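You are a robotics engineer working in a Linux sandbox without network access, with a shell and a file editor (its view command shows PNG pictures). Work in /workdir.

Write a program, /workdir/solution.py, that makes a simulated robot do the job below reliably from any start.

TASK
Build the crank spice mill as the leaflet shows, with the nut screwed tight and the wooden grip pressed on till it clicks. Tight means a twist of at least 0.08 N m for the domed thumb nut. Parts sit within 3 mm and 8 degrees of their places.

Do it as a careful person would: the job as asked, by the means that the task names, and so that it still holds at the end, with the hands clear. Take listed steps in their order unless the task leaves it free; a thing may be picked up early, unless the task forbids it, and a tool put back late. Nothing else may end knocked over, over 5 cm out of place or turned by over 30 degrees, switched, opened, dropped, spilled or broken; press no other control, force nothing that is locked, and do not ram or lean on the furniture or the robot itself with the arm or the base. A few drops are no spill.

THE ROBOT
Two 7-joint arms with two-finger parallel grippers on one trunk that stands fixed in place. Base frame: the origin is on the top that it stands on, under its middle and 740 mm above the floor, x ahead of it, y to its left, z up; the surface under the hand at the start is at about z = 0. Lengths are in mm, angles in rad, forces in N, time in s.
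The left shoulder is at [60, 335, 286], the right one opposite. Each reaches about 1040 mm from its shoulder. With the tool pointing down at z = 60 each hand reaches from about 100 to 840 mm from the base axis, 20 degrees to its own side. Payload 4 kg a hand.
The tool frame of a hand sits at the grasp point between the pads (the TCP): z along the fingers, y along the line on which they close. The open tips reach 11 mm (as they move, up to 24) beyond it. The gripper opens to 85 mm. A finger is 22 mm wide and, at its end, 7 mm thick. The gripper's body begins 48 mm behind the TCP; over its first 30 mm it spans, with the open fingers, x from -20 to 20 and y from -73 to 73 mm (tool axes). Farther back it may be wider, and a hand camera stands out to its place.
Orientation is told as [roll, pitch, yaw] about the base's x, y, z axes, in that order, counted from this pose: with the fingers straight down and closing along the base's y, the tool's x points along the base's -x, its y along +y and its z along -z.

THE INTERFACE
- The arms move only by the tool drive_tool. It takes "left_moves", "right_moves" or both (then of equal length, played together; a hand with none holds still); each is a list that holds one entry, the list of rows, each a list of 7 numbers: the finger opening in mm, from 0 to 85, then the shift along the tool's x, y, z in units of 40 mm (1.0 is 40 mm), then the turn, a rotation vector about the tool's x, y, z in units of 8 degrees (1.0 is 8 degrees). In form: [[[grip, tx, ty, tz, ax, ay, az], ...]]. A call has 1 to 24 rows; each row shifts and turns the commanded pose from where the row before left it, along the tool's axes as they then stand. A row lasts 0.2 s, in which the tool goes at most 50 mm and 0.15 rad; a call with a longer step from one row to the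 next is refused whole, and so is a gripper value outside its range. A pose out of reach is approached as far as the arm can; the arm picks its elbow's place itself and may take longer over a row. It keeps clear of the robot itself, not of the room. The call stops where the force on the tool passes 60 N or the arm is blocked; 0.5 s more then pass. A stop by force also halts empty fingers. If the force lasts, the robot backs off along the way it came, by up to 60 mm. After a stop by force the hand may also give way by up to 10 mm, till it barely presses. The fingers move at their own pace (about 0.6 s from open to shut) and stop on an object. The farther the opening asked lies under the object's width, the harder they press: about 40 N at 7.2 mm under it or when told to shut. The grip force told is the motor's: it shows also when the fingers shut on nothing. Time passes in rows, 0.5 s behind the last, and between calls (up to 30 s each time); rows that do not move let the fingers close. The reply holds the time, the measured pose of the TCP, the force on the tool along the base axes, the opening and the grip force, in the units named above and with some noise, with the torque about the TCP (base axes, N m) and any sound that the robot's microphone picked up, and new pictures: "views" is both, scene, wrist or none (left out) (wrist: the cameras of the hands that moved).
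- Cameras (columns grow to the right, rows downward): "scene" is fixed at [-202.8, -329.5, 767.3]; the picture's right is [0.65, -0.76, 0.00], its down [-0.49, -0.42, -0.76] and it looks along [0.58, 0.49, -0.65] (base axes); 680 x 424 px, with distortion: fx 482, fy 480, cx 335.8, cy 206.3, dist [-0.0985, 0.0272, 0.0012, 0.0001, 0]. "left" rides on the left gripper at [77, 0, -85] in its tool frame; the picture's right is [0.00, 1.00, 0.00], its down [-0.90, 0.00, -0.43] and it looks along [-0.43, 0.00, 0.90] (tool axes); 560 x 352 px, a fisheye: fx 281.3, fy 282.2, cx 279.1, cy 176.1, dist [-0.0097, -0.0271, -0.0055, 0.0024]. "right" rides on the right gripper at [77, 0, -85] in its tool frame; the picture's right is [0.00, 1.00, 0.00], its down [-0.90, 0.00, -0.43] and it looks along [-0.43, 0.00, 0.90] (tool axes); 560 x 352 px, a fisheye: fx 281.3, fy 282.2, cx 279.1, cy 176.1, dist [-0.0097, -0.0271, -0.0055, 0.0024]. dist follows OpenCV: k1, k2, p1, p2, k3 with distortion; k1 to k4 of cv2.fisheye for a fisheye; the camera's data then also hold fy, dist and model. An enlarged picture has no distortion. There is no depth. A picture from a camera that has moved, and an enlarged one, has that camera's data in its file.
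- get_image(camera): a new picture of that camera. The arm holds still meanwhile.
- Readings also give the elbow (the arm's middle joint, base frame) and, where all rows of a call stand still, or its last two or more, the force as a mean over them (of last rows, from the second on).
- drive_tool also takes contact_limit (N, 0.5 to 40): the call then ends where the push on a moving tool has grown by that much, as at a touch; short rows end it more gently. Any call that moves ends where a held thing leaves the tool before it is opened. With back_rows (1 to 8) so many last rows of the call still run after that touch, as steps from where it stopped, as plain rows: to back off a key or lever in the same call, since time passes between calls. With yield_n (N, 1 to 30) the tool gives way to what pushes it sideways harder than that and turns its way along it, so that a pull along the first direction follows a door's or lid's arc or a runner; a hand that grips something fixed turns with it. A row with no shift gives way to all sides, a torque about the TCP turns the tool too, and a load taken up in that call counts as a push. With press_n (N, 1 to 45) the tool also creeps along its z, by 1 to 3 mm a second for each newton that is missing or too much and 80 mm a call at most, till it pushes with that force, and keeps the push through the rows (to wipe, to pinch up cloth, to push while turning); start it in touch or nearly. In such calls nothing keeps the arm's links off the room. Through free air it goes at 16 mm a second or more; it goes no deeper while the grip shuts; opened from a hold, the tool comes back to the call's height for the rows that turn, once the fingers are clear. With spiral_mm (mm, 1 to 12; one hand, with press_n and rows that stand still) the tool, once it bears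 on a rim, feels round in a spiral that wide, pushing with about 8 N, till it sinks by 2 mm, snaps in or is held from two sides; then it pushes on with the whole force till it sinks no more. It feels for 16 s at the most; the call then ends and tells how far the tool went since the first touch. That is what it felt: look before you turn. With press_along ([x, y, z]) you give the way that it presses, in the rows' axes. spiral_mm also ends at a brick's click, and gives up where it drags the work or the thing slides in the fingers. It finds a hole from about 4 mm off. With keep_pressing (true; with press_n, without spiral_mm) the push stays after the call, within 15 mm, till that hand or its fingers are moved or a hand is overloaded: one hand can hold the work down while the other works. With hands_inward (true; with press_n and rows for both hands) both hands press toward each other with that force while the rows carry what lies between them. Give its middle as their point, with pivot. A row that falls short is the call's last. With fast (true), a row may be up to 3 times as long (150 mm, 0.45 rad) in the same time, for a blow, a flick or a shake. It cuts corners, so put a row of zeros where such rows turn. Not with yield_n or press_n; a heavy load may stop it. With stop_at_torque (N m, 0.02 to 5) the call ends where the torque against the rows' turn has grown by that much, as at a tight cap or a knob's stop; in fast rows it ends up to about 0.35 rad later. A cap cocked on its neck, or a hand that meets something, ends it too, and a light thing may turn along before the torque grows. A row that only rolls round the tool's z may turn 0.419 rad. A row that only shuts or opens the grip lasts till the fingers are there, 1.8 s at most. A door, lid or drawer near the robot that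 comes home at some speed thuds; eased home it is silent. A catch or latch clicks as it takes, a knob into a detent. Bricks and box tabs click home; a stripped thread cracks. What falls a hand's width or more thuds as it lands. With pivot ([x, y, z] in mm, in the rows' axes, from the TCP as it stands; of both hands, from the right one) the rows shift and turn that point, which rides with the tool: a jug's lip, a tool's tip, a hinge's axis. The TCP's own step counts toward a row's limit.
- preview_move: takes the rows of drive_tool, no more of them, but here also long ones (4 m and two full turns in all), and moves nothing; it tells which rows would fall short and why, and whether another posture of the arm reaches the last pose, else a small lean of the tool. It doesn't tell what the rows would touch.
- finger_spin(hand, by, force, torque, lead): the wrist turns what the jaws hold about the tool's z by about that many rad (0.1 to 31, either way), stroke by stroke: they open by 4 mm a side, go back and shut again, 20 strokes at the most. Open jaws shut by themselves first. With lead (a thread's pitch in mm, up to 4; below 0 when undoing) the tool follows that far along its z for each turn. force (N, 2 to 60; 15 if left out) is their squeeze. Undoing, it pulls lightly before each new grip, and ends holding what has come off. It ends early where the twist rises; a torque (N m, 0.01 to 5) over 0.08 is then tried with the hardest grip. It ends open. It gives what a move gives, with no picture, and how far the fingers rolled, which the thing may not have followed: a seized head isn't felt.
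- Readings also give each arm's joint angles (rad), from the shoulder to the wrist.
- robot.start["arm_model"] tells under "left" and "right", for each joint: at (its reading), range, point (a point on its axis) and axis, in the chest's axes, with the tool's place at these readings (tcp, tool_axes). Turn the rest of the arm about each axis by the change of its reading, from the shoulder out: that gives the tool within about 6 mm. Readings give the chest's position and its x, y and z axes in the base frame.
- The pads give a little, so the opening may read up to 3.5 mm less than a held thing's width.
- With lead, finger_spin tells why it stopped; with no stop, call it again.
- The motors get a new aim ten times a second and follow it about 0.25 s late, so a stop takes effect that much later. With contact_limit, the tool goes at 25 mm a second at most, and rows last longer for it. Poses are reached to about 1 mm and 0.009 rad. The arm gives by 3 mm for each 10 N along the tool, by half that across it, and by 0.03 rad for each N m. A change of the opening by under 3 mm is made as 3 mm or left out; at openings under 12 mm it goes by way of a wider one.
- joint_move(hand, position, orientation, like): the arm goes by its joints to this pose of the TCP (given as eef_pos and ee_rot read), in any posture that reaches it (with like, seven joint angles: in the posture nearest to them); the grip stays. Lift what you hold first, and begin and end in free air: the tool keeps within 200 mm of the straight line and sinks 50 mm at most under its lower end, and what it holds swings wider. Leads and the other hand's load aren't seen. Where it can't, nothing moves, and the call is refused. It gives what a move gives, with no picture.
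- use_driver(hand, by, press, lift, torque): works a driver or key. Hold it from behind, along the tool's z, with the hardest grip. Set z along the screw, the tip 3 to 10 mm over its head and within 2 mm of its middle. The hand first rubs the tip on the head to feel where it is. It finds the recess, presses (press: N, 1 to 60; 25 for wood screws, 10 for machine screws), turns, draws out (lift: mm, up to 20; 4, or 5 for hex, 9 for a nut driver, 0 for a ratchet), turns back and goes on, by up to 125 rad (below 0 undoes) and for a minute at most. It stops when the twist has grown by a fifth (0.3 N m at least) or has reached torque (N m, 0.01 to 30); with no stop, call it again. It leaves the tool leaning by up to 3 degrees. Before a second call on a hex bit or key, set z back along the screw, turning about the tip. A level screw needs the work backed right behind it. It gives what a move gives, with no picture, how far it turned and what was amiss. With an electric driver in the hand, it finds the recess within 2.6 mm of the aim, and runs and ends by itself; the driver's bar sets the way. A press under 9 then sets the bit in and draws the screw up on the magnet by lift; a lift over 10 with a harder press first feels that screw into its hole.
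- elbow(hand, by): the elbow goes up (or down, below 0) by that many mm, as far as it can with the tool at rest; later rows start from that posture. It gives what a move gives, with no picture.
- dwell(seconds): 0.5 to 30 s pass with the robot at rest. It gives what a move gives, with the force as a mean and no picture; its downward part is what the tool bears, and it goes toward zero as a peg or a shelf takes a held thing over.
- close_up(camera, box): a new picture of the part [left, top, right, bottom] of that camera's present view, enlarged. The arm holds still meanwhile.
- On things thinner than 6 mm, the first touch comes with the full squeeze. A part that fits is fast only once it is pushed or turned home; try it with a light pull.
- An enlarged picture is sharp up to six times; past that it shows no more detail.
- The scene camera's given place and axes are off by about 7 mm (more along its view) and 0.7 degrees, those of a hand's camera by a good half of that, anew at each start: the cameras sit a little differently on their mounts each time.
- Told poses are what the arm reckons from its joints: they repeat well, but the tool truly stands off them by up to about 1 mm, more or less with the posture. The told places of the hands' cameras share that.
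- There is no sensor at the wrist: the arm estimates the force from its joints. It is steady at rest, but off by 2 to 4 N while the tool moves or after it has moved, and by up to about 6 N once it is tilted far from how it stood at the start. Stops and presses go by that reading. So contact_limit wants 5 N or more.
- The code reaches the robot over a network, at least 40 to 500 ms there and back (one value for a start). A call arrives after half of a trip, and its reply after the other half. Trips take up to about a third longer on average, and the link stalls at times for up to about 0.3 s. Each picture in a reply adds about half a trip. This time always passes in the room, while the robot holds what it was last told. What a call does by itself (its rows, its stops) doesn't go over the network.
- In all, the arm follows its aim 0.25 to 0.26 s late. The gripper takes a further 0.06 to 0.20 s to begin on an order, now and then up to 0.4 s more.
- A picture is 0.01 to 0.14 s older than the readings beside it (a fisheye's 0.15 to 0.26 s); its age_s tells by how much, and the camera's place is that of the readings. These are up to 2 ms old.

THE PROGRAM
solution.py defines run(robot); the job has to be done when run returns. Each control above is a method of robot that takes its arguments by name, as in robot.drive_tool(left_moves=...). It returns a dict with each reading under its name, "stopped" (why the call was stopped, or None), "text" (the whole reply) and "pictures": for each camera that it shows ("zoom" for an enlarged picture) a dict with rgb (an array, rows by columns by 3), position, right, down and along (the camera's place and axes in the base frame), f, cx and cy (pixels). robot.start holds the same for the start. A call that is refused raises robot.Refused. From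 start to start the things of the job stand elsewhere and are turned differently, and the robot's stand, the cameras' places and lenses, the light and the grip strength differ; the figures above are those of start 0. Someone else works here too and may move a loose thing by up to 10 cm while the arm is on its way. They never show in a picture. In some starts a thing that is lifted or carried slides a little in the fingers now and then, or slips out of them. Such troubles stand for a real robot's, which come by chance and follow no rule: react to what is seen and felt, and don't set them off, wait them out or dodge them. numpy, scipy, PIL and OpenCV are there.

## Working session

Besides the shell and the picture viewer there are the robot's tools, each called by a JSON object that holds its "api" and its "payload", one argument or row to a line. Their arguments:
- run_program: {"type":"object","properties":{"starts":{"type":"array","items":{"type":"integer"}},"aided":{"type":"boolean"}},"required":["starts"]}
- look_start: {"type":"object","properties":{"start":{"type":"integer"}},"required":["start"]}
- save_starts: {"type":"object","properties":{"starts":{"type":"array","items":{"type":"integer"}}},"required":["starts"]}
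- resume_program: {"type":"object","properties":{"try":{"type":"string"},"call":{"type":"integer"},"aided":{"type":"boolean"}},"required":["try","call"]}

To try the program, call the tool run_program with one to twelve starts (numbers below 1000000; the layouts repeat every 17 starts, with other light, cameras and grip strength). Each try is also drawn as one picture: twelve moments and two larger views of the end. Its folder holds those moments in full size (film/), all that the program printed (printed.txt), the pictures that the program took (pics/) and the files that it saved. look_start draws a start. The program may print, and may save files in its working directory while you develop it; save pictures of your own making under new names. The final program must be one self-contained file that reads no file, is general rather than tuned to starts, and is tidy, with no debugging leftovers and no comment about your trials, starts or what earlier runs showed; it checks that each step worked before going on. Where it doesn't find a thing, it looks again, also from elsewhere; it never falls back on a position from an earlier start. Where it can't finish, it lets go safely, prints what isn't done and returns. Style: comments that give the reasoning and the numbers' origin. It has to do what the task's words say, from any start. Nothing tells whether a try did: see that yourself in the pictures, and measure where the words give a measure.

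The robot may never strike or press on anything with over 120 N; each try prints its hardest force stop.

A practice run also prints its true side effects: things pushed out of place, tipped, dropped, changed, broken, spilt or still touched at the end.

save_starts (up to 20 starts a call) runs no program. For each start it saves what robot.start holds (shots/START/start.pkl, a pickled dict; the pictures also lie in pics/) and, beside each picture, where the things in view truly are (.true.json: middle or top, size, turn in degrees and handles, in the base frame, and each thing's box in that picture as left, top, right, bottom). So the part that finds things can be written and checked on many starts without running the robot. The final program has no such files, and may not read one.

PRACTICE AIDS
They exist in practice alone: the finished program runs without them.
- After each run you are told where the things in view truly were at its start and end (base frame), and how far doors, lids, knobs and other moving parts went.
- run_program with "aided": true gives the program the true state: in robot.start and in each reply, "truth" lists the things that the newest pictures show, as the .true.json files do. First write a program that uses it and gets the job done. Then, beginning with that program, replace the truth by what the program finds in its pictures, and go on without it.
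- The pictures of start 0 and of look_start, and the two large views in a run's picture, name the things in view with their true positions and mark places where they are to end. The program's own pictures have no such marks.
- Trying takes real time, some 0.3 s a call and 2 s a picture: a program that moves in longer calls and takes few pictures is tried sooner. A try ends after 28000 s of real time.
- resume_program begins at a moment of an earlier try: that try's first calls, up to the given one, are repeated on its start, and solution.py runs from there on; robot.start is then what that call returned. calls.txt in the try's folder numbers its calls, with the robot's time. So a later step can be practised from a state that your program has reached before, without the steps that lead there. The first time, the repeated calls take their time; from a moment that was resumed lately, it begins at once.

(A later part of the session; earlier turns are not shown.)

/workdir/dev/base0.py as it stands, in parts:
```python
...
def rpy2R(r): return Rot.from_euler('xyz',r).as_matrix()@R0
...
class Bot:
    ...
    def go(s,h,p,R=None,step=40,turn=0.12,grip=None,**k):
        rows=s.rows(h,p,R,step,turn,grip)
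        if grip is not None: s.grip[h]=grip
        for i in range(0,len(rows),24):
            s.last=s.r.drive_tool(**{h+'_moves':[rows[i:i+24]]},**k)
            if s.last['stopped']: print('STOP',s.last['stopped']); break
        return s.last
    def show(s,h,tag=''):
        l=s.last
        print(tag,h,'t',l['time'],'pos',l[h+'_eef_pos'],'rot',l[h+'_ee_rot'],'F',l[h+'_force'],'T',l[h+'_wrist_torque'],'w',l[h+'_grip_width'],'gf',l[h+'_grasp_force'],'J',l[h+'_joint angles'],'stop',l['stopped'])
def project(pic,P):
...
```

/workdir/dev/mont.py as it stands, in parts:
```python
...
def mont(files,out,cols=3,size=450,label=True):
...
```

View /tmp/a.png

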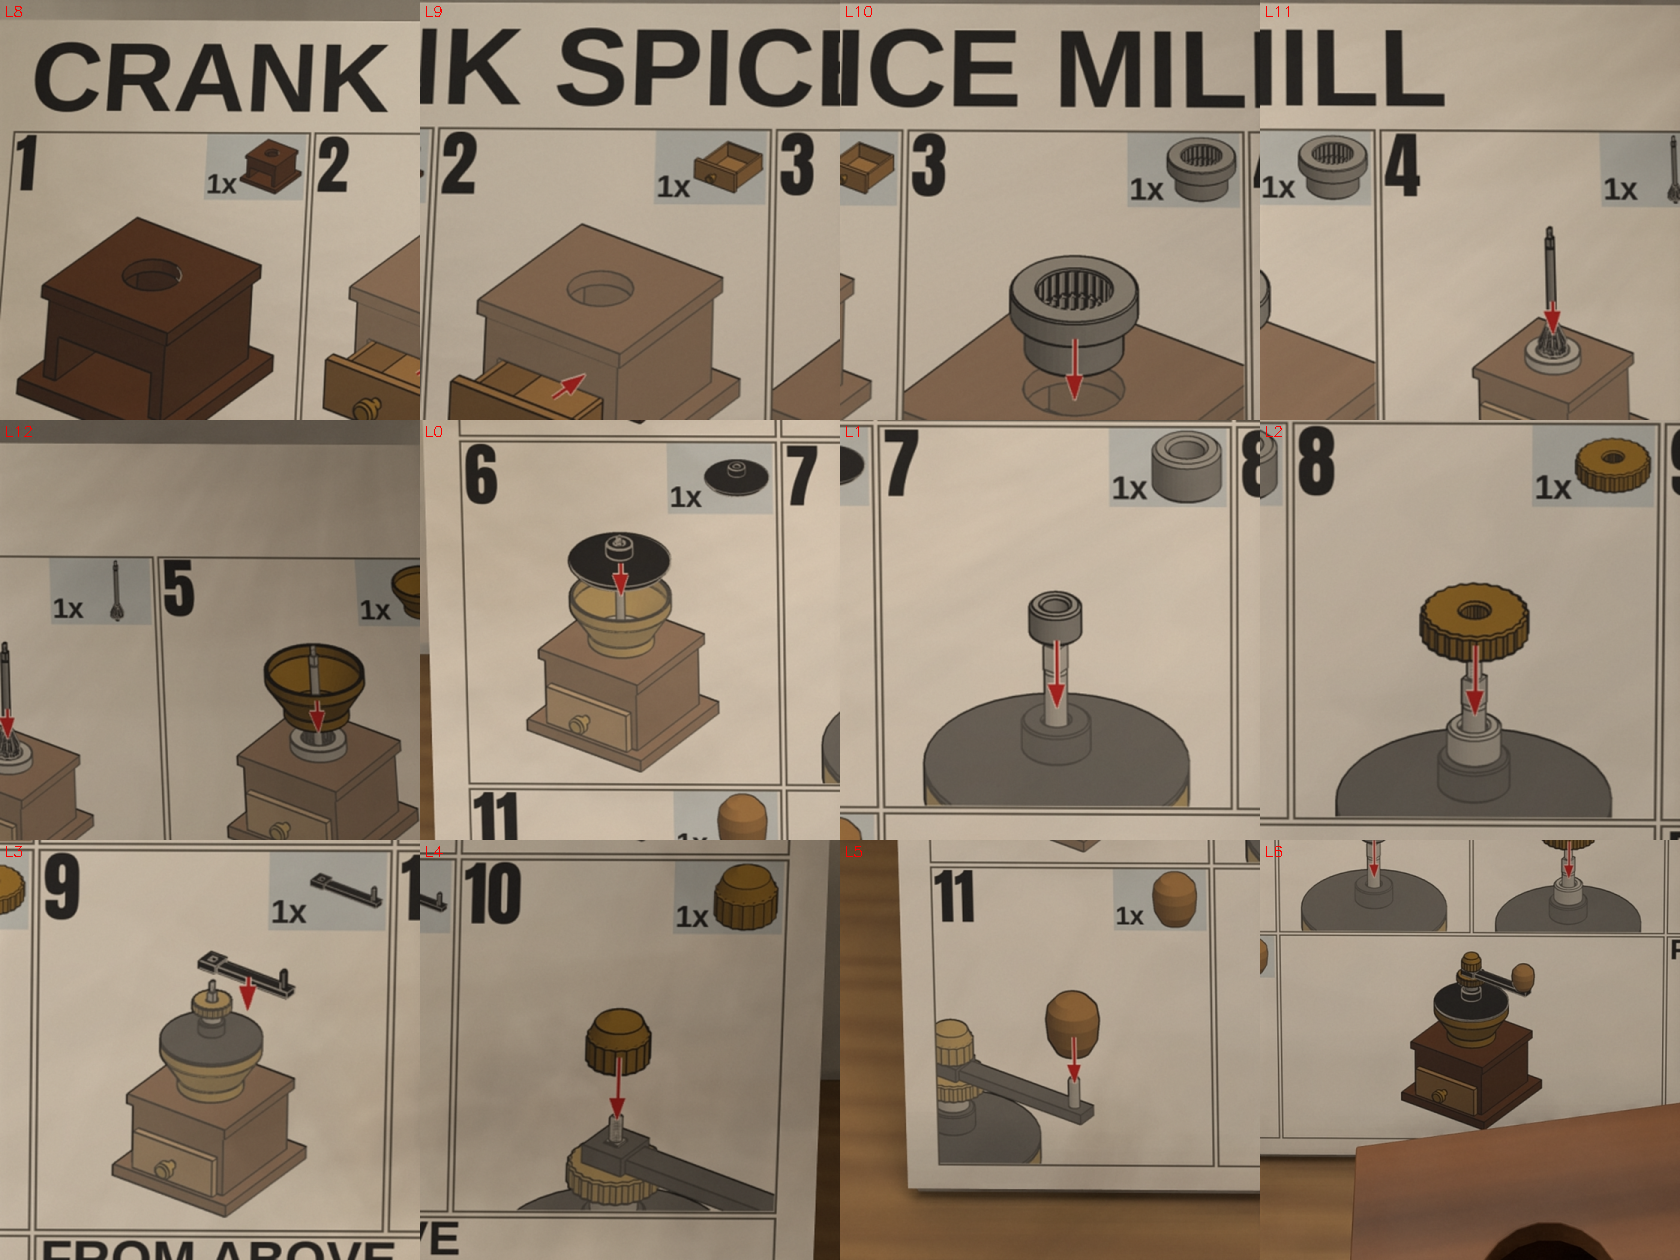

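View /tmp/b.png

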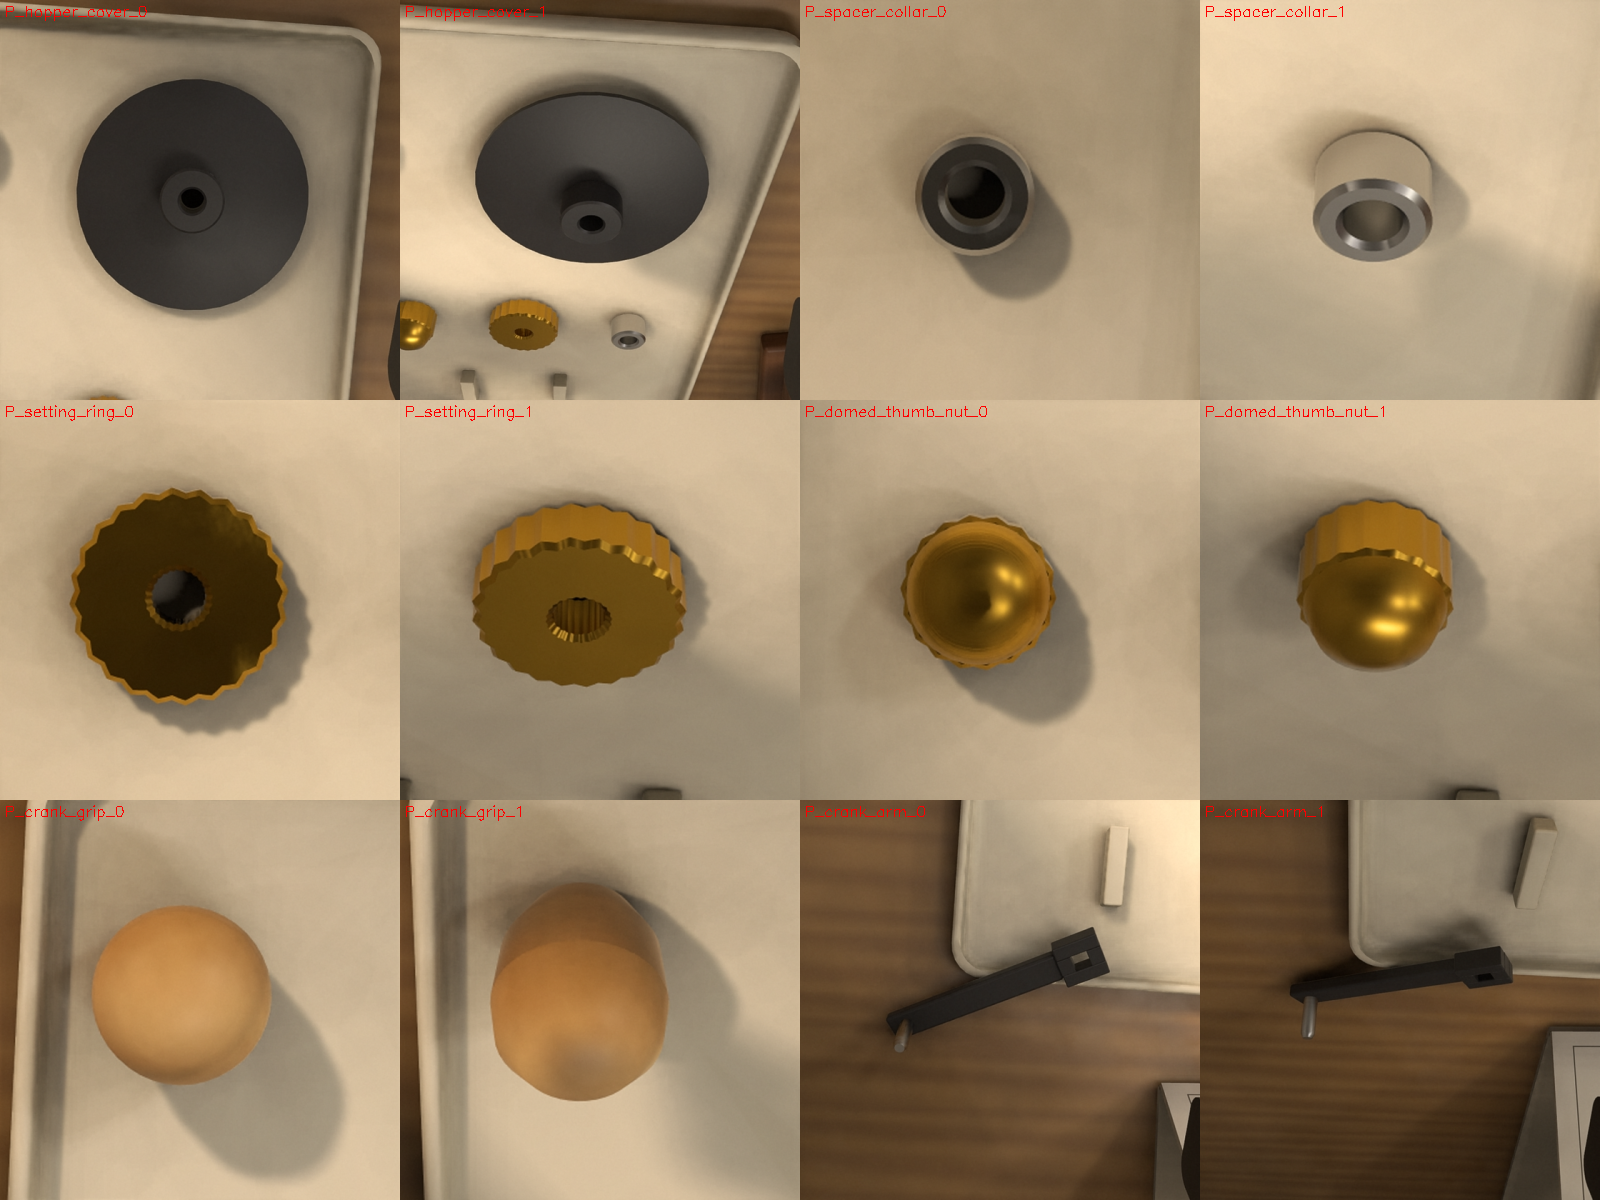

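View /tmp/c.png

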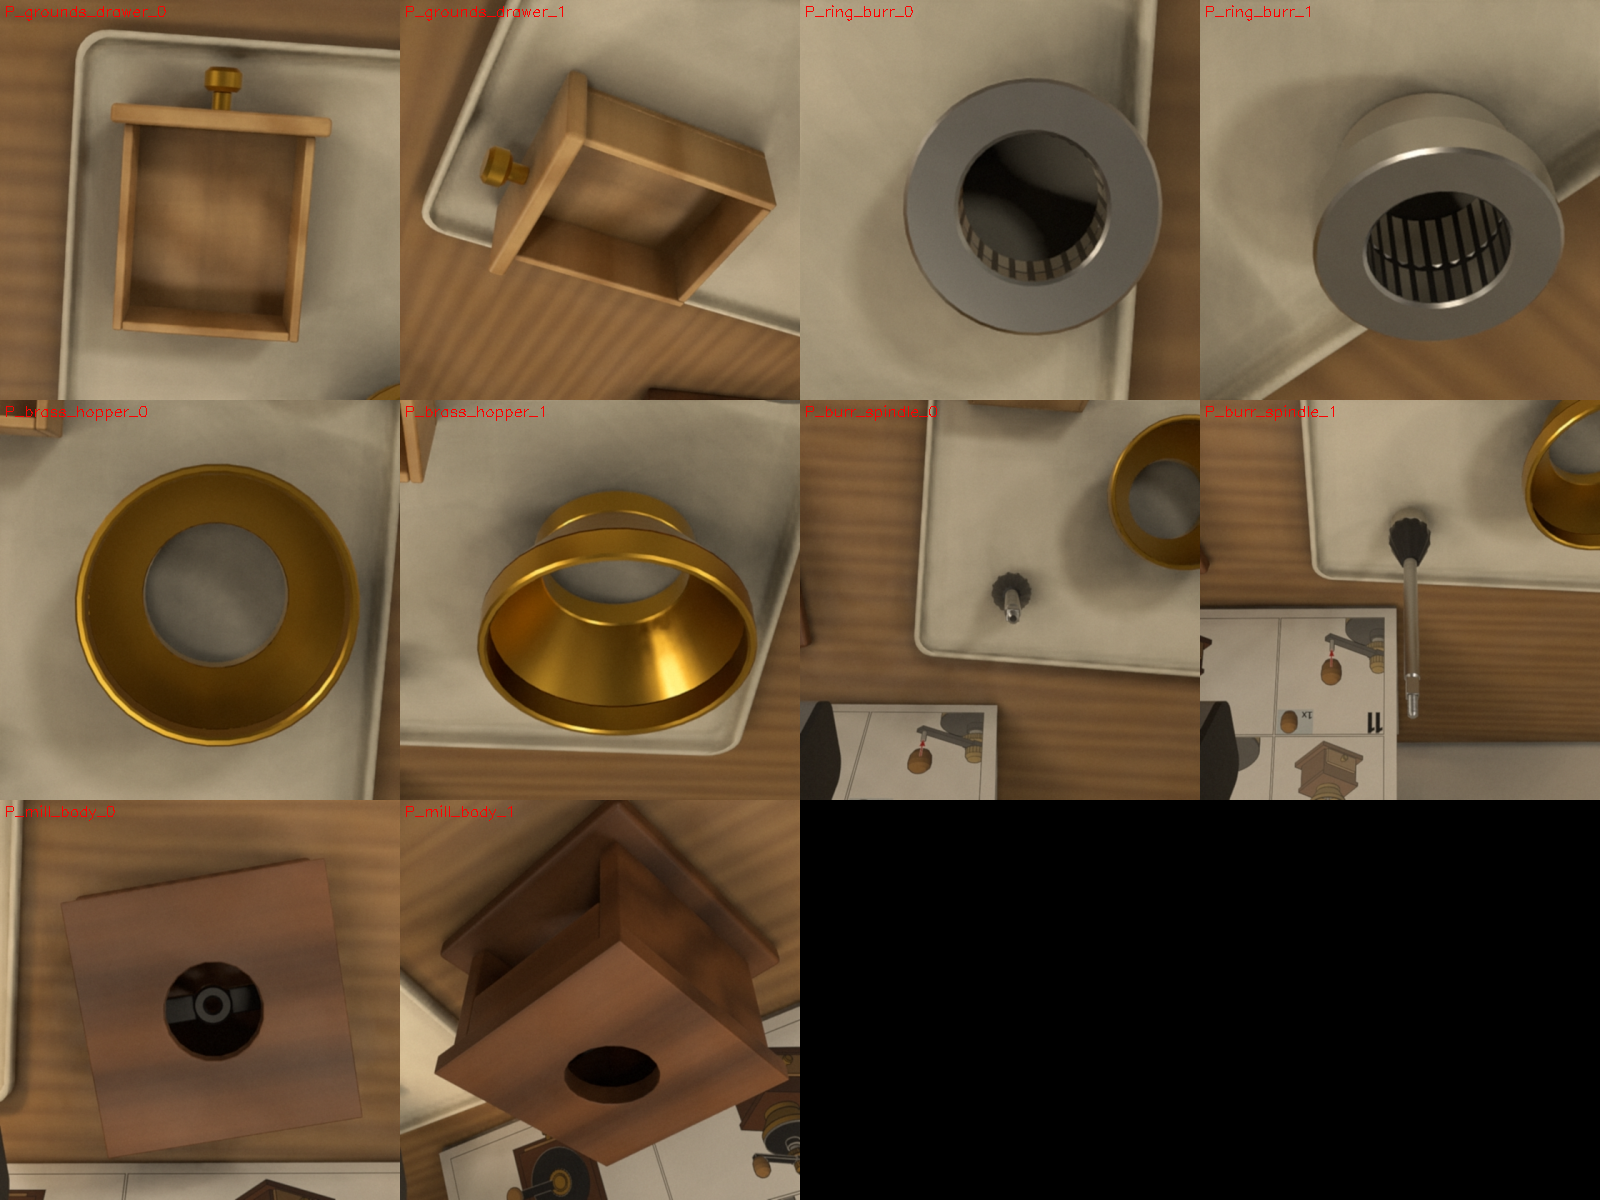

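View /workdir/runs/003_start0/L7.png

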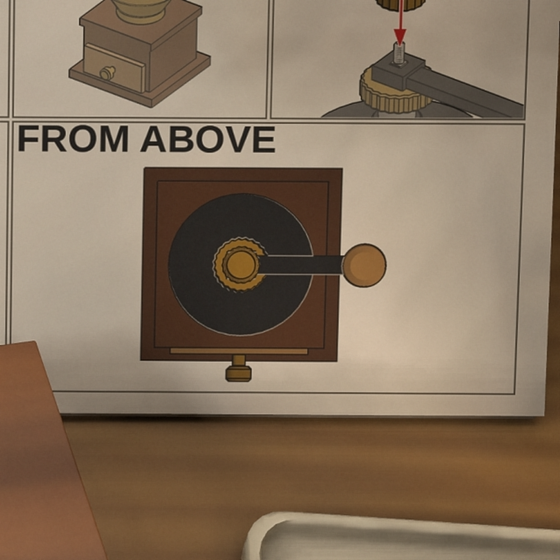

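View /workdir/runs/003_start0/film.png

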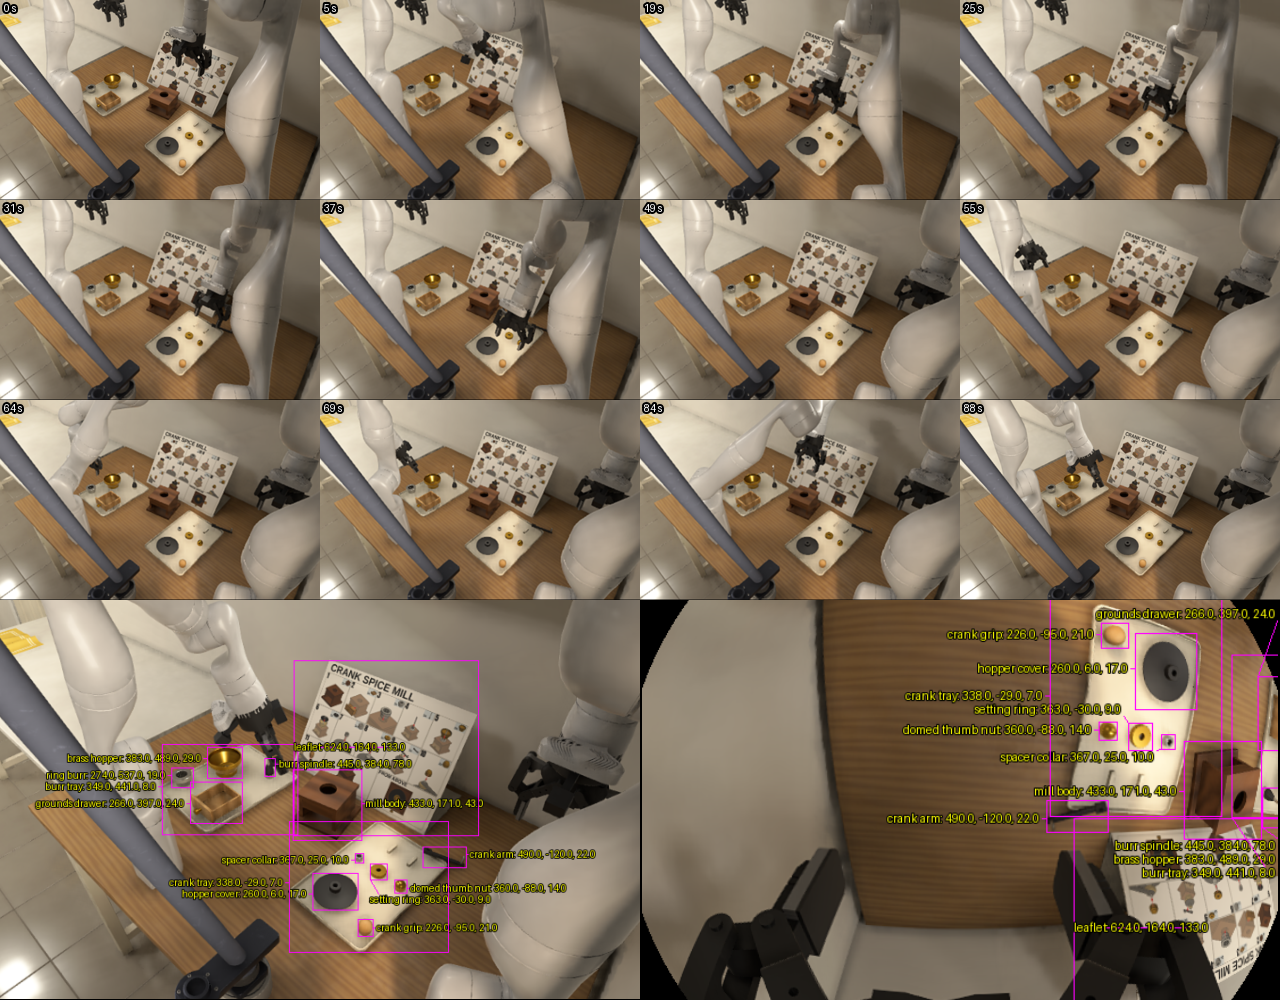

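```bash
cd /workdir; cat dev/base0.py > solution.py; cat >> solution.py <<'E'
def run(robot):
    b=Bot(robot); h='right'; D=[]
    def drive(rows,**k):
        b.last=robot.drive_tool(**{h+'_moves':[rows]},**k); b.show(h); return b.last
    def snap(tag,box=None):
        pic=(robot.close_up(camera=h,box=box)['pictures']['zoom'] if box else robot.get_image(camera=h)['pictures'][h])
        D.append(dict(tag=tag,pic=pic,last={k:v for k,v in b.last.items() if k!='pictures'}))
    b.go('left',[400,560,355],rpy2R([0,0,0]))
    b.go(h,[338,-29,200],rpy2R([0,0,1.57])); b.show(h); print(b.last['text'])
    for i in range(4): drive([[85,0,0,0,0,0,0]])
    for i in range(5): drive([[85,.2/40,0,0,0,0,0]])
    for i in range(3): drive([[85,0,1/40,0,0,0,0]])
    for i in range(3): drive([[85,0,0,0,0,0,.002/.1396]])
    for i in range(2): drive([[85,0,0,10/40,0,0,0]]*2)
    b.last=robot.dwell(seconds=1); b.show(h)
    b.last=robot.dwell(seconds=1); b.show(h)
    print(robot.preview_move(right_moves=[[[85,0,0,0,0,0,5]]*6]))
    print(robot.preview_move(right_moves=[[[85,0,0,0,0,0,-5]]*9]))
    print(robot.preview_move(right_moves=[[[85,5,0,0,0,0,0]]*2]))
    b.go(h,[335,0,70],rpy2R([0,0,0.0])); b.show(h)
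    for g in [85,60,40,20,10,0]:
        drive([[g,0,0,0,0,0,0]]); snap(f'g{g}'); snap(f'gz{g}',[130,150,430,350] if g>30 else [220,190,340,310])
    b.grip[h]=85
    for yaw,z,pitch in [(0,200,0),(.8,200,0),(1.6,200,0),(2.4,200,0),(3.1,200,0),(1.6,120,0),(1.6,280,0),(1.6,200,.4),(1.6,200,-.3)]:
        b.go(h,[338,-29,z],Rot.from_euler('z',yaw).as_matrix()@rpy2R([0,pitch,0])); b.show(h)
        snap(f'cal{yaw}_{z}_{pitch}')
        P=np.array([363,-30,14.]); c=project(D[-1]['pic'],P)[0]
        snap(f'calz{yaw}_{z}_{pitch}',[int(c[0]-60),max(0,int(c[1]-60)),int(c[0]+60),int(c[1]+60)])
    pickle.dump(D,open('D.pkl','wb'))
E
```

```text
(no output)
```

{"api": "run_program", "payload": {
  "starts": [0]
}}

```text
start 0: the program ran to its end; ended at 60 s after 70 calls; force stops 0; side effects: none; picture: runs/004_start0/film.png
truly, at the start (base frame, mm): mill body middle [433.0, 171.0, 43.0], turned -81.0 degrees; grounds drawer middle [266.0, 397.0, 24.0], turned -94.0 degrees; ring burr middle [274.0, 537.0, 19.0], turned 164.0 degrees; burr spindle middle [445.0, 384.0, 78.0], turned -94.0 degrees; brass hopper middle [383.0, 489.0, 29.0], turned -94.0 degrees; hopper cover middle [260.0, 6.0, 17.0], turned -94.0 degrees; spacer collar middle [367.0, 25.0, 10.0], turned -94.0 degrees; setting ring middle [363.0, -30.0, 9.0], turned -94.0 degrees; crank arm middle [490.0, -120.0, 22.0], turned -68.0 degrees; domed thumb nut middle [360.0, -88.0, 14.0], turned -94.0 degrees; crank grip middle [226.0, -95.0, 21.0], turned -46.0 degrees; crank tray middle [338.0, -29.0, 7.0], turned -94.0 degrees; burr tray middle [349.0, 441.0, 8.0], turned -94.0 degrees; leaflet middle [624.0, 164.0, 133.0], turned -90.0 degrees
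truly, at the end (base frame, mm): mill body middle [433.0, 171.0, 43.0], turned -81.0 degrees; grounds drawer middle [266.0, 397.0, 24.0], turned -94.0 degrees; ring burr middle [274.0, 537.0, 19.0], turned 164.0 degrees; burr spindle middle [445.0, 384.0, 78.0], turned -94.0 degrees; brass hopper middle [383.0, 489.0, 29.0], turned -94.0 degrees; hopper cover middle [289.0, -39.0, 17.0], turned -91.0 degrees; spacer collar middle [367.0, 25.0, 10.0], turned -94.0 degrees; setting ring middle [363.0, -30.0, 9.0], turned -94.0 degrees; crank arm middle [490.0, -120.0, 22.0], turned -68.0 degrees; domed thumb nut middle [360.0, -88.0, 14.0], turned -94.0 degrees; crank grip middle [226.0, -95.0, 21.0], turned -46.0 degrees; crank tray middle [338.0, -29.0, 7.0], turned -94.0 degrees; leaflet middle [624.0, 164.0, 133.0], turned -90.0 degrees; burr tray middle [349.0, 441.0, 8.0], turned -94.0 degrees
-2.4, 1.2] T [0.27, -0.14, -0.13] w 59.9 gf 0.0 J [0.257, 0.881, -1.007, 1.862, 0.93, 0.956, 1.442] stop None
 right t 33.2 pos [336.1, -0.3, 70.5] rot [-0.001, -0.004, 0.002] F [-0.8, -2.2, 1.2] T [0.24, -0.14, -0.13] w 40.0 gf 0.2 J [0.257, 0.881, -1.007, 1.862, 0.93, 0.956, 1.442] stop None
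 right t 35.1 pos [336.1, -0.3, 70.5] rot [-0.001, -0.004, 0.002] F [-0.7, -2.3, 1.3] T [0.27, -0.13, -0.13] w 20.0 gf 0.2 J [0.257, 0.881, -1.007, 1.862, 0.93, 0.956, 1.442] stop None
 right t 37.2 pos [336.1, -0.3, 70.4] rot [-0.001, -0.004, 0.002] F [-0.7, -2.2, 1.3] T [0.25, -0.14, -0.14] w 10.0 gf 0.0 J [0.257, 0.881, -1.007, 1.862, 0.93, 0.956, 1.44] stop None
 right t 38.9 pos [336.1, -0.3, 70.4] rot [-0.001, -0.004, 0.002] F [-0.7, -2.3, 1.3] T [0.27, -0.14, -0.13] w 0.0 gf 30.6 J [0.257, 0.881, -1.007, 1.862, 0.93, 0.956, 1.44] stop None
 right t 40.9 pos [337.8, -28.6, 200.1] rot [0.004, 0.003, -0.002] F [1.8, 0.4, -1.6] T [-0.09, 0.13, -0.15] w 85.1 gf 0.1 J [0.054, 0.686, -1.246, 1.765, 0.693, 1.213, 1.644] stop None
 right t 43.6 pos [338.7, -29.9, 199.9] rot [0.0, 0.005, 0.798] F [1.6, -1.7, 1.3] T [0.28, 0.29, -0.01] w 85.1 gf 0.0 J [0.019, 0.829, -1.438, 1.759, 0.845, 1.351, 2.299] stop None
 right t 46.3 pos [337.8, -28.3, 199.9] rot [0.004, 0.002, 1.6] F [0.6, -1.1, 0.7] T [0.06, -0.01, -0.04] w 85.1 gf 0.0 J [0.019, 0.96, -1.592, 1.759, 0.962, 1.482, 2.983] stop None
 right t 48.4 pos [335.2, -29.7, 199.2] rot [-0.005, 0.0, 1.995] F [-1.3, -2.6, -0.3] T [0.31, -0.16, 0.01] w 85.1 gf 0.1 J [0.18, 1.408, -2.107, 1.782, 1.276, 2.047, 3.06] stop None
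 right t 50.0 pos [335.2, -29.7, 199.6] rot [-0.007, 0.003, 1.995] F [-1.3, -2.6, -0.1] T [0.31, -0.16, 0.01] w 85.1 gf 0.0 J [0.182, 1.407, -2.105, 1.78, 1.276, 2.047, 3.06] stop None
 right t 52.0 pos [337.7, -29.0, 119.3] rot [-0.002, 0.002, 1.599] F [-0.4, -1.3, 1.2] T [0.19, -0.09, 0.0] w 85.1 gf 0.1 J [0.087, 1.375, -1.805, 1.881, 1.311, 1.731, 2.728] stop None
 right t 54.5 pos [337.7, -29.2, 281.0] rot [-0.002, 0.0, 1.602] F [-0.1, -2.0, 0.3] T [0.21, -0.1, -0.04] w 85.1 gf 0.1 J [0.084, 1.077, -1.939, 1.604, 1.038, 1.878, 2.878] stop None
 right t 56.5 pos [338.0, -28.6, 199.6] rot [0.007, 0.403, 1.6] F [0.6, -1.7, 1.9] T [0.27, 0.05, 0.03] w 85.1 gf 0.1 J [0.353, 1.101, -1.51, 1.473, 1.004, 1.951, 2.915] stop None
 right t 59.0 pos [338.3, -29.2, 199.7] rot [0.0, -0.309, 1.604] F [-1.0, -0.3, 0.3] T [0.07, -0.17, -0.06] w 85.1 gf 0.1 J [-0.192, 1.194, -1.906, 1.976, 1.175, 1.41, 2.862] stop None
```

```bash
cd /workdir; cut -c1-1200 runs/004_start0/printed.txt | head -60; cd runs/004_start0; python3 - <<'E'
import pickle,sys,cv2
sys.path.insert(0,'../../dev'); from mont import mont
D=pickle.load(open('D.pkl','rb'))
print([d['tag'] for d in D])
mont([d['pic']['rgb'][:,:,::-1] for d in D if d['tag'] in('g85','gz85','gz40','gz20','gz0','g0')],'/tmp/a.png',3,560)
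E
```

```text
 right t 5.5 pos [338.0, -29.5, 200.5] rot [-0.002, -0.004, 1.569] F [-1.7, -0.5, 2.6] T [0.02, -0.26, -0.05] w 85.1 gf 0.1 J [0.012, 0.836, -1.456, 1.768, 0.857, 1.353, 3.054] stop None
time: 5.5
left_eef_pos: [400.1, 559.0, 355.2]
left_ee_rot: [0.0, 0.0, 0.0]
left_force: [-0.5, -2.4, 0.6]
left_wrist_torque: [0.41, 0.08, 0.01]
left_grip_width: 85.1
left_grasp_force: 0.0
left_joint angles: [-0.157, 0.248, 0.585, 1.45, -0.136, 1.484, -2.402]
left_elbow: [163.9, 353.0, 693.0]
right_eef_pos: [338.0, -29.5, 200.5]
right_ee_rot: [-0.002, -0.004, 1.569]
right_force: [-1.7, -0.5, 2.6]
right_wrist_torque: [0.02, -0.26, -0.05]
right_grip_width: 85.1
right_grasp_force: 0.1
right_joint angles: [0.012, 0.836, -1.456, 1.768, 0.857, 1.353, 3.054]
right_elbow: [368.0, -336.9, 572.9]
right joints allow a turn about the tool's z of: [6.283, -0.349]
chest position: [-0.0, 0.0, 285.8]
chest axes: [[1.0, 0.0, 0.0], [0.0, 1.0, 0.0], [0.0, 0.0, 1.0]]
 right t 6.4 pos [337.8, -29.4, 200.4] rot [-0.002, -0.002, 1.567] F [-1.8, 0.0, 2.3] T [-0.02, -0.28, -0.06] w 85.1 gf 0.1 J [0.016, 0.834, -1.452, 1.766, 0.855, 1.353, 3.054] stop None
 right t 7.3 pos [337.7, -29.4, 200.4] rot [-0.002, -0.002, 1.567] F [-1.7, 0.1, 2.3] T [-0.03, -0.27, -0.06] w 85.1 gf 0.1 J [0.016, 0.834, -1.452, 1.766, 0.855, 1.353, 3.054] stop None
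 right t 8.2 pos [337.7, -29.4, 200.4] rot [-0.002, -0.002, 1.567] F [-1.8, 0.1, 2.4] T [-0.03, -0.28, -0.06] w 85.1 gf 0.1 J [0.016, 0.834, -1.452, 1.766, 0.855, 1.353, 3.054] stop None
 right t 9.2 pos [337.7, -29.4, 200.4] rot [-0.002, -0.002, 1.567] F [-1.8, 0.0, 2.3] T [-0.02, -0.28, -0.07] w 85.1 gf 0.0 J [0.016, 0.834, -1.452, 1.766, 0.855, 1.353, 3.054] stop None
 right t 10.0 pos [337.8, -29.4, 200.4] rot [-0.002, -0.002, 1.567] F [0.0, -0.7, 0.5] T [0.09, -0.01, -0.02] w 85.1 gf 0.0 J [0.014, 0.848, -1.468, 1.766, 0.867, 1.365, 3.042] stop None
 right t 10.9 pos [337.9, -29.5, 200.3] rot [-0.002, -0.002, 1.567] F [-0.7, 0.1, 1.1] T [-0.06, -0.13, -0.02] w 85.1 gf 0.1 J [0.012, 0.878, -1.506, 1.766, 0.895, 1.396, 3.014] stop None
 right t 11.8 pos [337.6, -29.4, 200.6] rot [-0.002, -0.002, 1.567] F [-0.5, -1.1, -0.3] T [0.1, -0.1, 0.02] w 85.1 gf 0.0 J [0.01, 0.894, -1.525, 1.766, 0.909, 1.412, 3.0] stop None
 right t 12.8 pos [338.0, -29.6, 200.3] rot [-0.002, -0.003, 1.567] F [0.6, -3.0, -0.1] T [0.46, 0.07, -0.03] w 85.1 gf 0.1 J [0.01, 0.925, -1.56, 1.768, 0.937, 1.442, 2.976] stop None
 right t 13.7 pos [338.1, -29.8, 200.0] rot [-0.002, -0.002, 1.567] F [0.6, -3.2, -0.1] T [0.48, 0.06, -0.03] w 85.1 gf 0.1 J [0.01, 0.925, -1.559, 1.768, 0.937, 1.442, 2.976] stop None
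 right t 14.6 pos [337.5, -30.6, 200.0] rot [-0.002, -0.002, 1.567] F [-0.1, -2.5, 0.2] T [0.39, -0.07, 0.0] w 85.1 gf 0.1 J [0.009, 0.923, -1.56, 1.772, 0.935, 1.442, 2.974] stop None
 right t 15.4 pos [336.0, -30.4, 200.0] rot [-0.002, -0.002, 1.567] F [1.7, -1.8, 0.3] T [0.27, 0.16, -0.01] w 85.1 gf 0.0 J [0.01, 0.922, -1.56, 1.773, 0.935, 1.44, 2.971] stop None
 right t 16.3 pos [334.6, -30.2, 200.2] rot [-0.002, -0.002, 1.567] F [2.8, -0.8, 0.1] T [0.15, 0.35, -0.03] w 85.1 gf 0.1 J [0.01, 0.922, -1.562, 1.777, 0.934, 1.438, 2.967] stop None
 right t 17.2 pos [334.7, -30.2, 200.3] rot [-0.002, -0.002, 1.567] F [2.7, -0.8, 0.1] T [0.15, 0.34, -0.03] w 85.1 gf 0.1 J [0.01, 0.922, -1.562, 1.775, 0.934, 1.438, 2.967] stop None
 right t 18.1 pos [334.7, -30.2, 200.2] rot [-0.002, -0.002, 1.567] F [2.8, -0.7, 0.0] T [0.14, 0.36, -0.03] w 85.1 gf 0.0 J [0.01, 0.922, -1.562, 1.775, 0.934, 1.438, 2.967] stop None
 right t 19.0 pos [334.7, -30.2, 200.3] rot [-0.002, -0.002, 1.567] F [2.8, -0.8, 0.0] T [0.15, 0.35, -0.03] w 85.1 gf 0.1 J [0.01, 0.922, -1.562, 1.775, 0.934, 1.438, 2.967] stop None
 right t 20.1 pos [335.1, -30.4, 179.8] rot [0.0, -0.002, 1.567] F [-1.1, -3.2, -0.4] T [0.52, -0.24, 0.07] w 85.1 gf 0.0 J [0.019, 0.946, -1.531, 1.808, 0.967, 1.4, 2.948] stop None
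 right t 21.2 pos [333.9, -30.1, 159.6] rot [0.0, -0.002, 1.567] F [-0.1, -2.2, -0.1] T [0.25, 0.04, 0.08] w 85.1 gf 0.1 J [0.03, 0.969, -1.499, 1.841, 1.0, 1.361, 2.922] stop None
 right t 22.9 pos [334.2, -30.2, 160.0] rot [-0.002, -0.002, 1.567] F [-0.1, -2.1, -0.1] T [0.23, 0.05, 0.07] w 85.1 gf 0.0 J [0.028, 0.969, -1.499, 1.841, 1.0, 1.361, 2.923] stop None
 right t 24.6 pos [334.2, -30.2, 160.0] rot [-0.002, -0.002, 1.567] F [-0.1, -2.1, -0.1] T [0.23, 0.04, 0.07] w 85.1 gf 0.0 J [0.028, 0.969, -1.499, 1.841, 1.0, 1.361, 2.923] stop None
{'stopped': None, 'text': 'every row is in reach', 'every row is in reach': '', 'pictures': {}}
{'stopped': None, 'text': 'right hand would fall short: row 1, 2, 3, 4, 5, 6 (row 1: joint 6, 7 at its end (1 is at the shoulder); short by 1.0 mm and 0.244 rad; another posture of the arm reaches the last pose)', 'right hand would fall short': 'row 1, 2, 3, 4, 5, 6 (row 1: joint 6, 7 at its end (1 is at the shoulder); short by 1.0 mm and 0.244 rad; another posture of the arm reaches the last pose)', 'pictures': {}}
{'stopped': None, 'text': 'right hand would fall short: row 2 (row 2: joint 6, 7 at its end (1 is at the shoulder); short by 78.0 mm and 0.0 rad; another posture of the arm reaches the last pose)', 'right hand would fall short': 'row 2 (row 2: joint 6, 7 at its end (1 is at the shoulder); short by 78.0 mm and 0.0 rad; another posture of the arm reaches the last pose)', 'pictures': {}}
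 right t 28.8 pos [336.1, -0.3, 70.6] rot [-0.003, -0.004, 0.0] F [-0.8, -2.2, 1.2] T [0.26, -0.13, -0.14] w 85.1 gf 0.0 J [0.258, 0.881, -1.007, 1.862, 0.929, 0.958, 1.44] stop None
 right t 29.7 pos [336.1, -0.3, 70.6] rot [-0.001, -0.004, 0.002] F [-0.7, -2.3, 1.2] T [0.27, -0.13, -0.13] w 85.1 gf 0.0 J [0.257, 0.881, -1.007, 1.862, 0.93, 0.956, 1.442] stop None
 right t 31.4 pos [336.1, -0.3, 70.5] rot [-0.001, -0.004, 0.002] F [-0.8, -2.4, 1.2] T [0.27, -0.14, -0.13] w 59.9 gf 0.0 J [0.257, 0.881, -1.007, 1.862, 0.93, 0.956, 1.442] stop None
 right t 33.2 pos [336.1, -0.3, 70.5] rot [-0.001, -0.004, 0.002] F [-0.8, -2.2, 1.2] T [0.24, -0.14, -0.13] w 40.0 gf 0.2 J [0.257, 0.881, -1.007, 1.862, 0.93, 0.956, 1.442] stop None
 right t 35.1 pos [336.1, -0.3, 70.5] rot [-0.001, -0.004, 0.002] F [-0.7, -2.3, 1.3] T [0.27, -0.13, -0.13] w 20.0 gf 0.2 J [0.257, 0.881, -1.007, 1.862, 0.93, 0.956, 1.442] stop None
 right t 37.2 pos [336.1, -0.3, 70.4] rot [-0.001, -0.004, 0.002] F [-0.7, -2.2, 1.3] T [0.25, -0.14, -0.14] w 10.0 gf 0.0 J [0.257, 0.881, -1.007, 1.862, 0.93, 0.956, 1.44] stop None
 right t 38.9 pos [336.1, -0.3, 70.4] rot [-0.001, -0.004, 0.002] F [-0.7, -2.3, 1.3] T [0.27, -0.14, -0.13] w 0.0 gf 30.6 J [0.257, 0.881, -1.007, 1.862, 0.93, 0.956, 1.44] stop None
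 right t 40.9 pos [337.8, -28.6, 200.1] rot [0.004, 0.003, -0.002] F [1.8, 0.4, -1.6] T [-0.09, 0.13, -0.15] w 85.1 gf 0.1 J [0.054, 0.686, -1.246, 1.765, 0.693, 1.213, 1.644] stop None
 right t 43.6 pos [338.7, -29.9, 199.9] rot [0.0, 0.005, 0.798] F [1.6, -1.7, 1.3] T [0.28, 0.29, -0.01] w 85.1 gf 0.0 J [0.019, 0.829, -1.438, 1.759, 0.845, 1.351, 2.299] stop None
 right t 46.3 pos [337.8, -28.3, 199.9] rot [0.004, 0.002, 1.6] F [0.6, -1.1, 0.7] T [0.06, -0.01, -0.04] w 85.1 gf 0.0 J [0.019, 0.96, -1.592, 1.759, 0.962, 1.482, 2.983] stop None
 right t 48.4 pos [335.2, -29.7, 199.2] rot [-0.005, 0.0, 1.995] F [-1.3, -2.6, -0.3] T [0.31, -0.16, 0.01] w 85.1 gf 0.1 J [0.18, 1.408, -2.107, 1.782, 1.276, 2.047, 3.06] stop None
 right t 50.0 pos [335.2, -29.7, 199.6] rot [-0.007, 0.003, 1.995] F [-1.3, -2.6, -0.1] T [0.31, -0.16, 0.01] w 85.1 gf 0.0 J [0.182, 1.407, -2.105, 1.78, 1.276, 2.047, 3.06] stop None
 right t 52.0 pos [337.7, -29.0, 119.3] rot [-0.002, 0.002, 1.599] F [-0.4, -1.3, 1.2] T [0.19, -0.09, 0.0] w 85.1 gf 0.1 J [0.087, 1.375, -1.805, 1.881, 1.311, 1.731, 2.728] stop None
 right t 54.5 pos [337.7, -29.2, 281.0] rot [-0.002, 0.0, 1.602] F [-0.1, -2.0, 0.3] T [0.21, -0.1, -0.04] w 85.1 gf 0.1 J [0.084, 1.077, -1.939, 1.604, 1.038, 1.878, 2.878] stop None
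 right t 56.5 pos [338.0, -28.6, 199.6] rot [0.007, 0.403, 1.6] F [0.6, -1.7, 1.9] T [0.27, 0.05, 0.03] w 85.1 gf 0.1 J [0.353, 1.101, -1.51, 1.473, 1.004, 1.951, 2.915] stop None
 right t 59.0 pos [338.3, -29.2, 199.7] rot [0.0, -0.309, 1.604] F [-1.0, -0.3, 0.3] T [0.07, -0.17, -0.06] w 85.1 gf 0.1 J [-0.192, 1.194, -1.906, 1.976, 1.175, 1.41, 2.862] stop None
['g85', 'gz85', 'g60', 'gz60', 'g40', 'gz40', 'g20', 'gz20', 'g10', 'gz10', 'g0', 'gz0', 'cal0_200_0', 'calz0_200_0', 'cal0.8_200_0', 'calz0.8_200_0', 'cal1.6_200_0', 'calz1.6_200_0', 'cal2.4_200_0', 'calz2.4_200_0', 'cal3.1_200_0', 'calz3.1_200_0', 'cal1.6_120_0', 'calz1.6_120_0', 'cal1.6_280_0', 'calz1.6_280_0', 'cal1.6_200_0.4', 'calz1.6_200_0.4', 'cal1.6_200_-0.3', 'calz1.6_200_-0.3']
```

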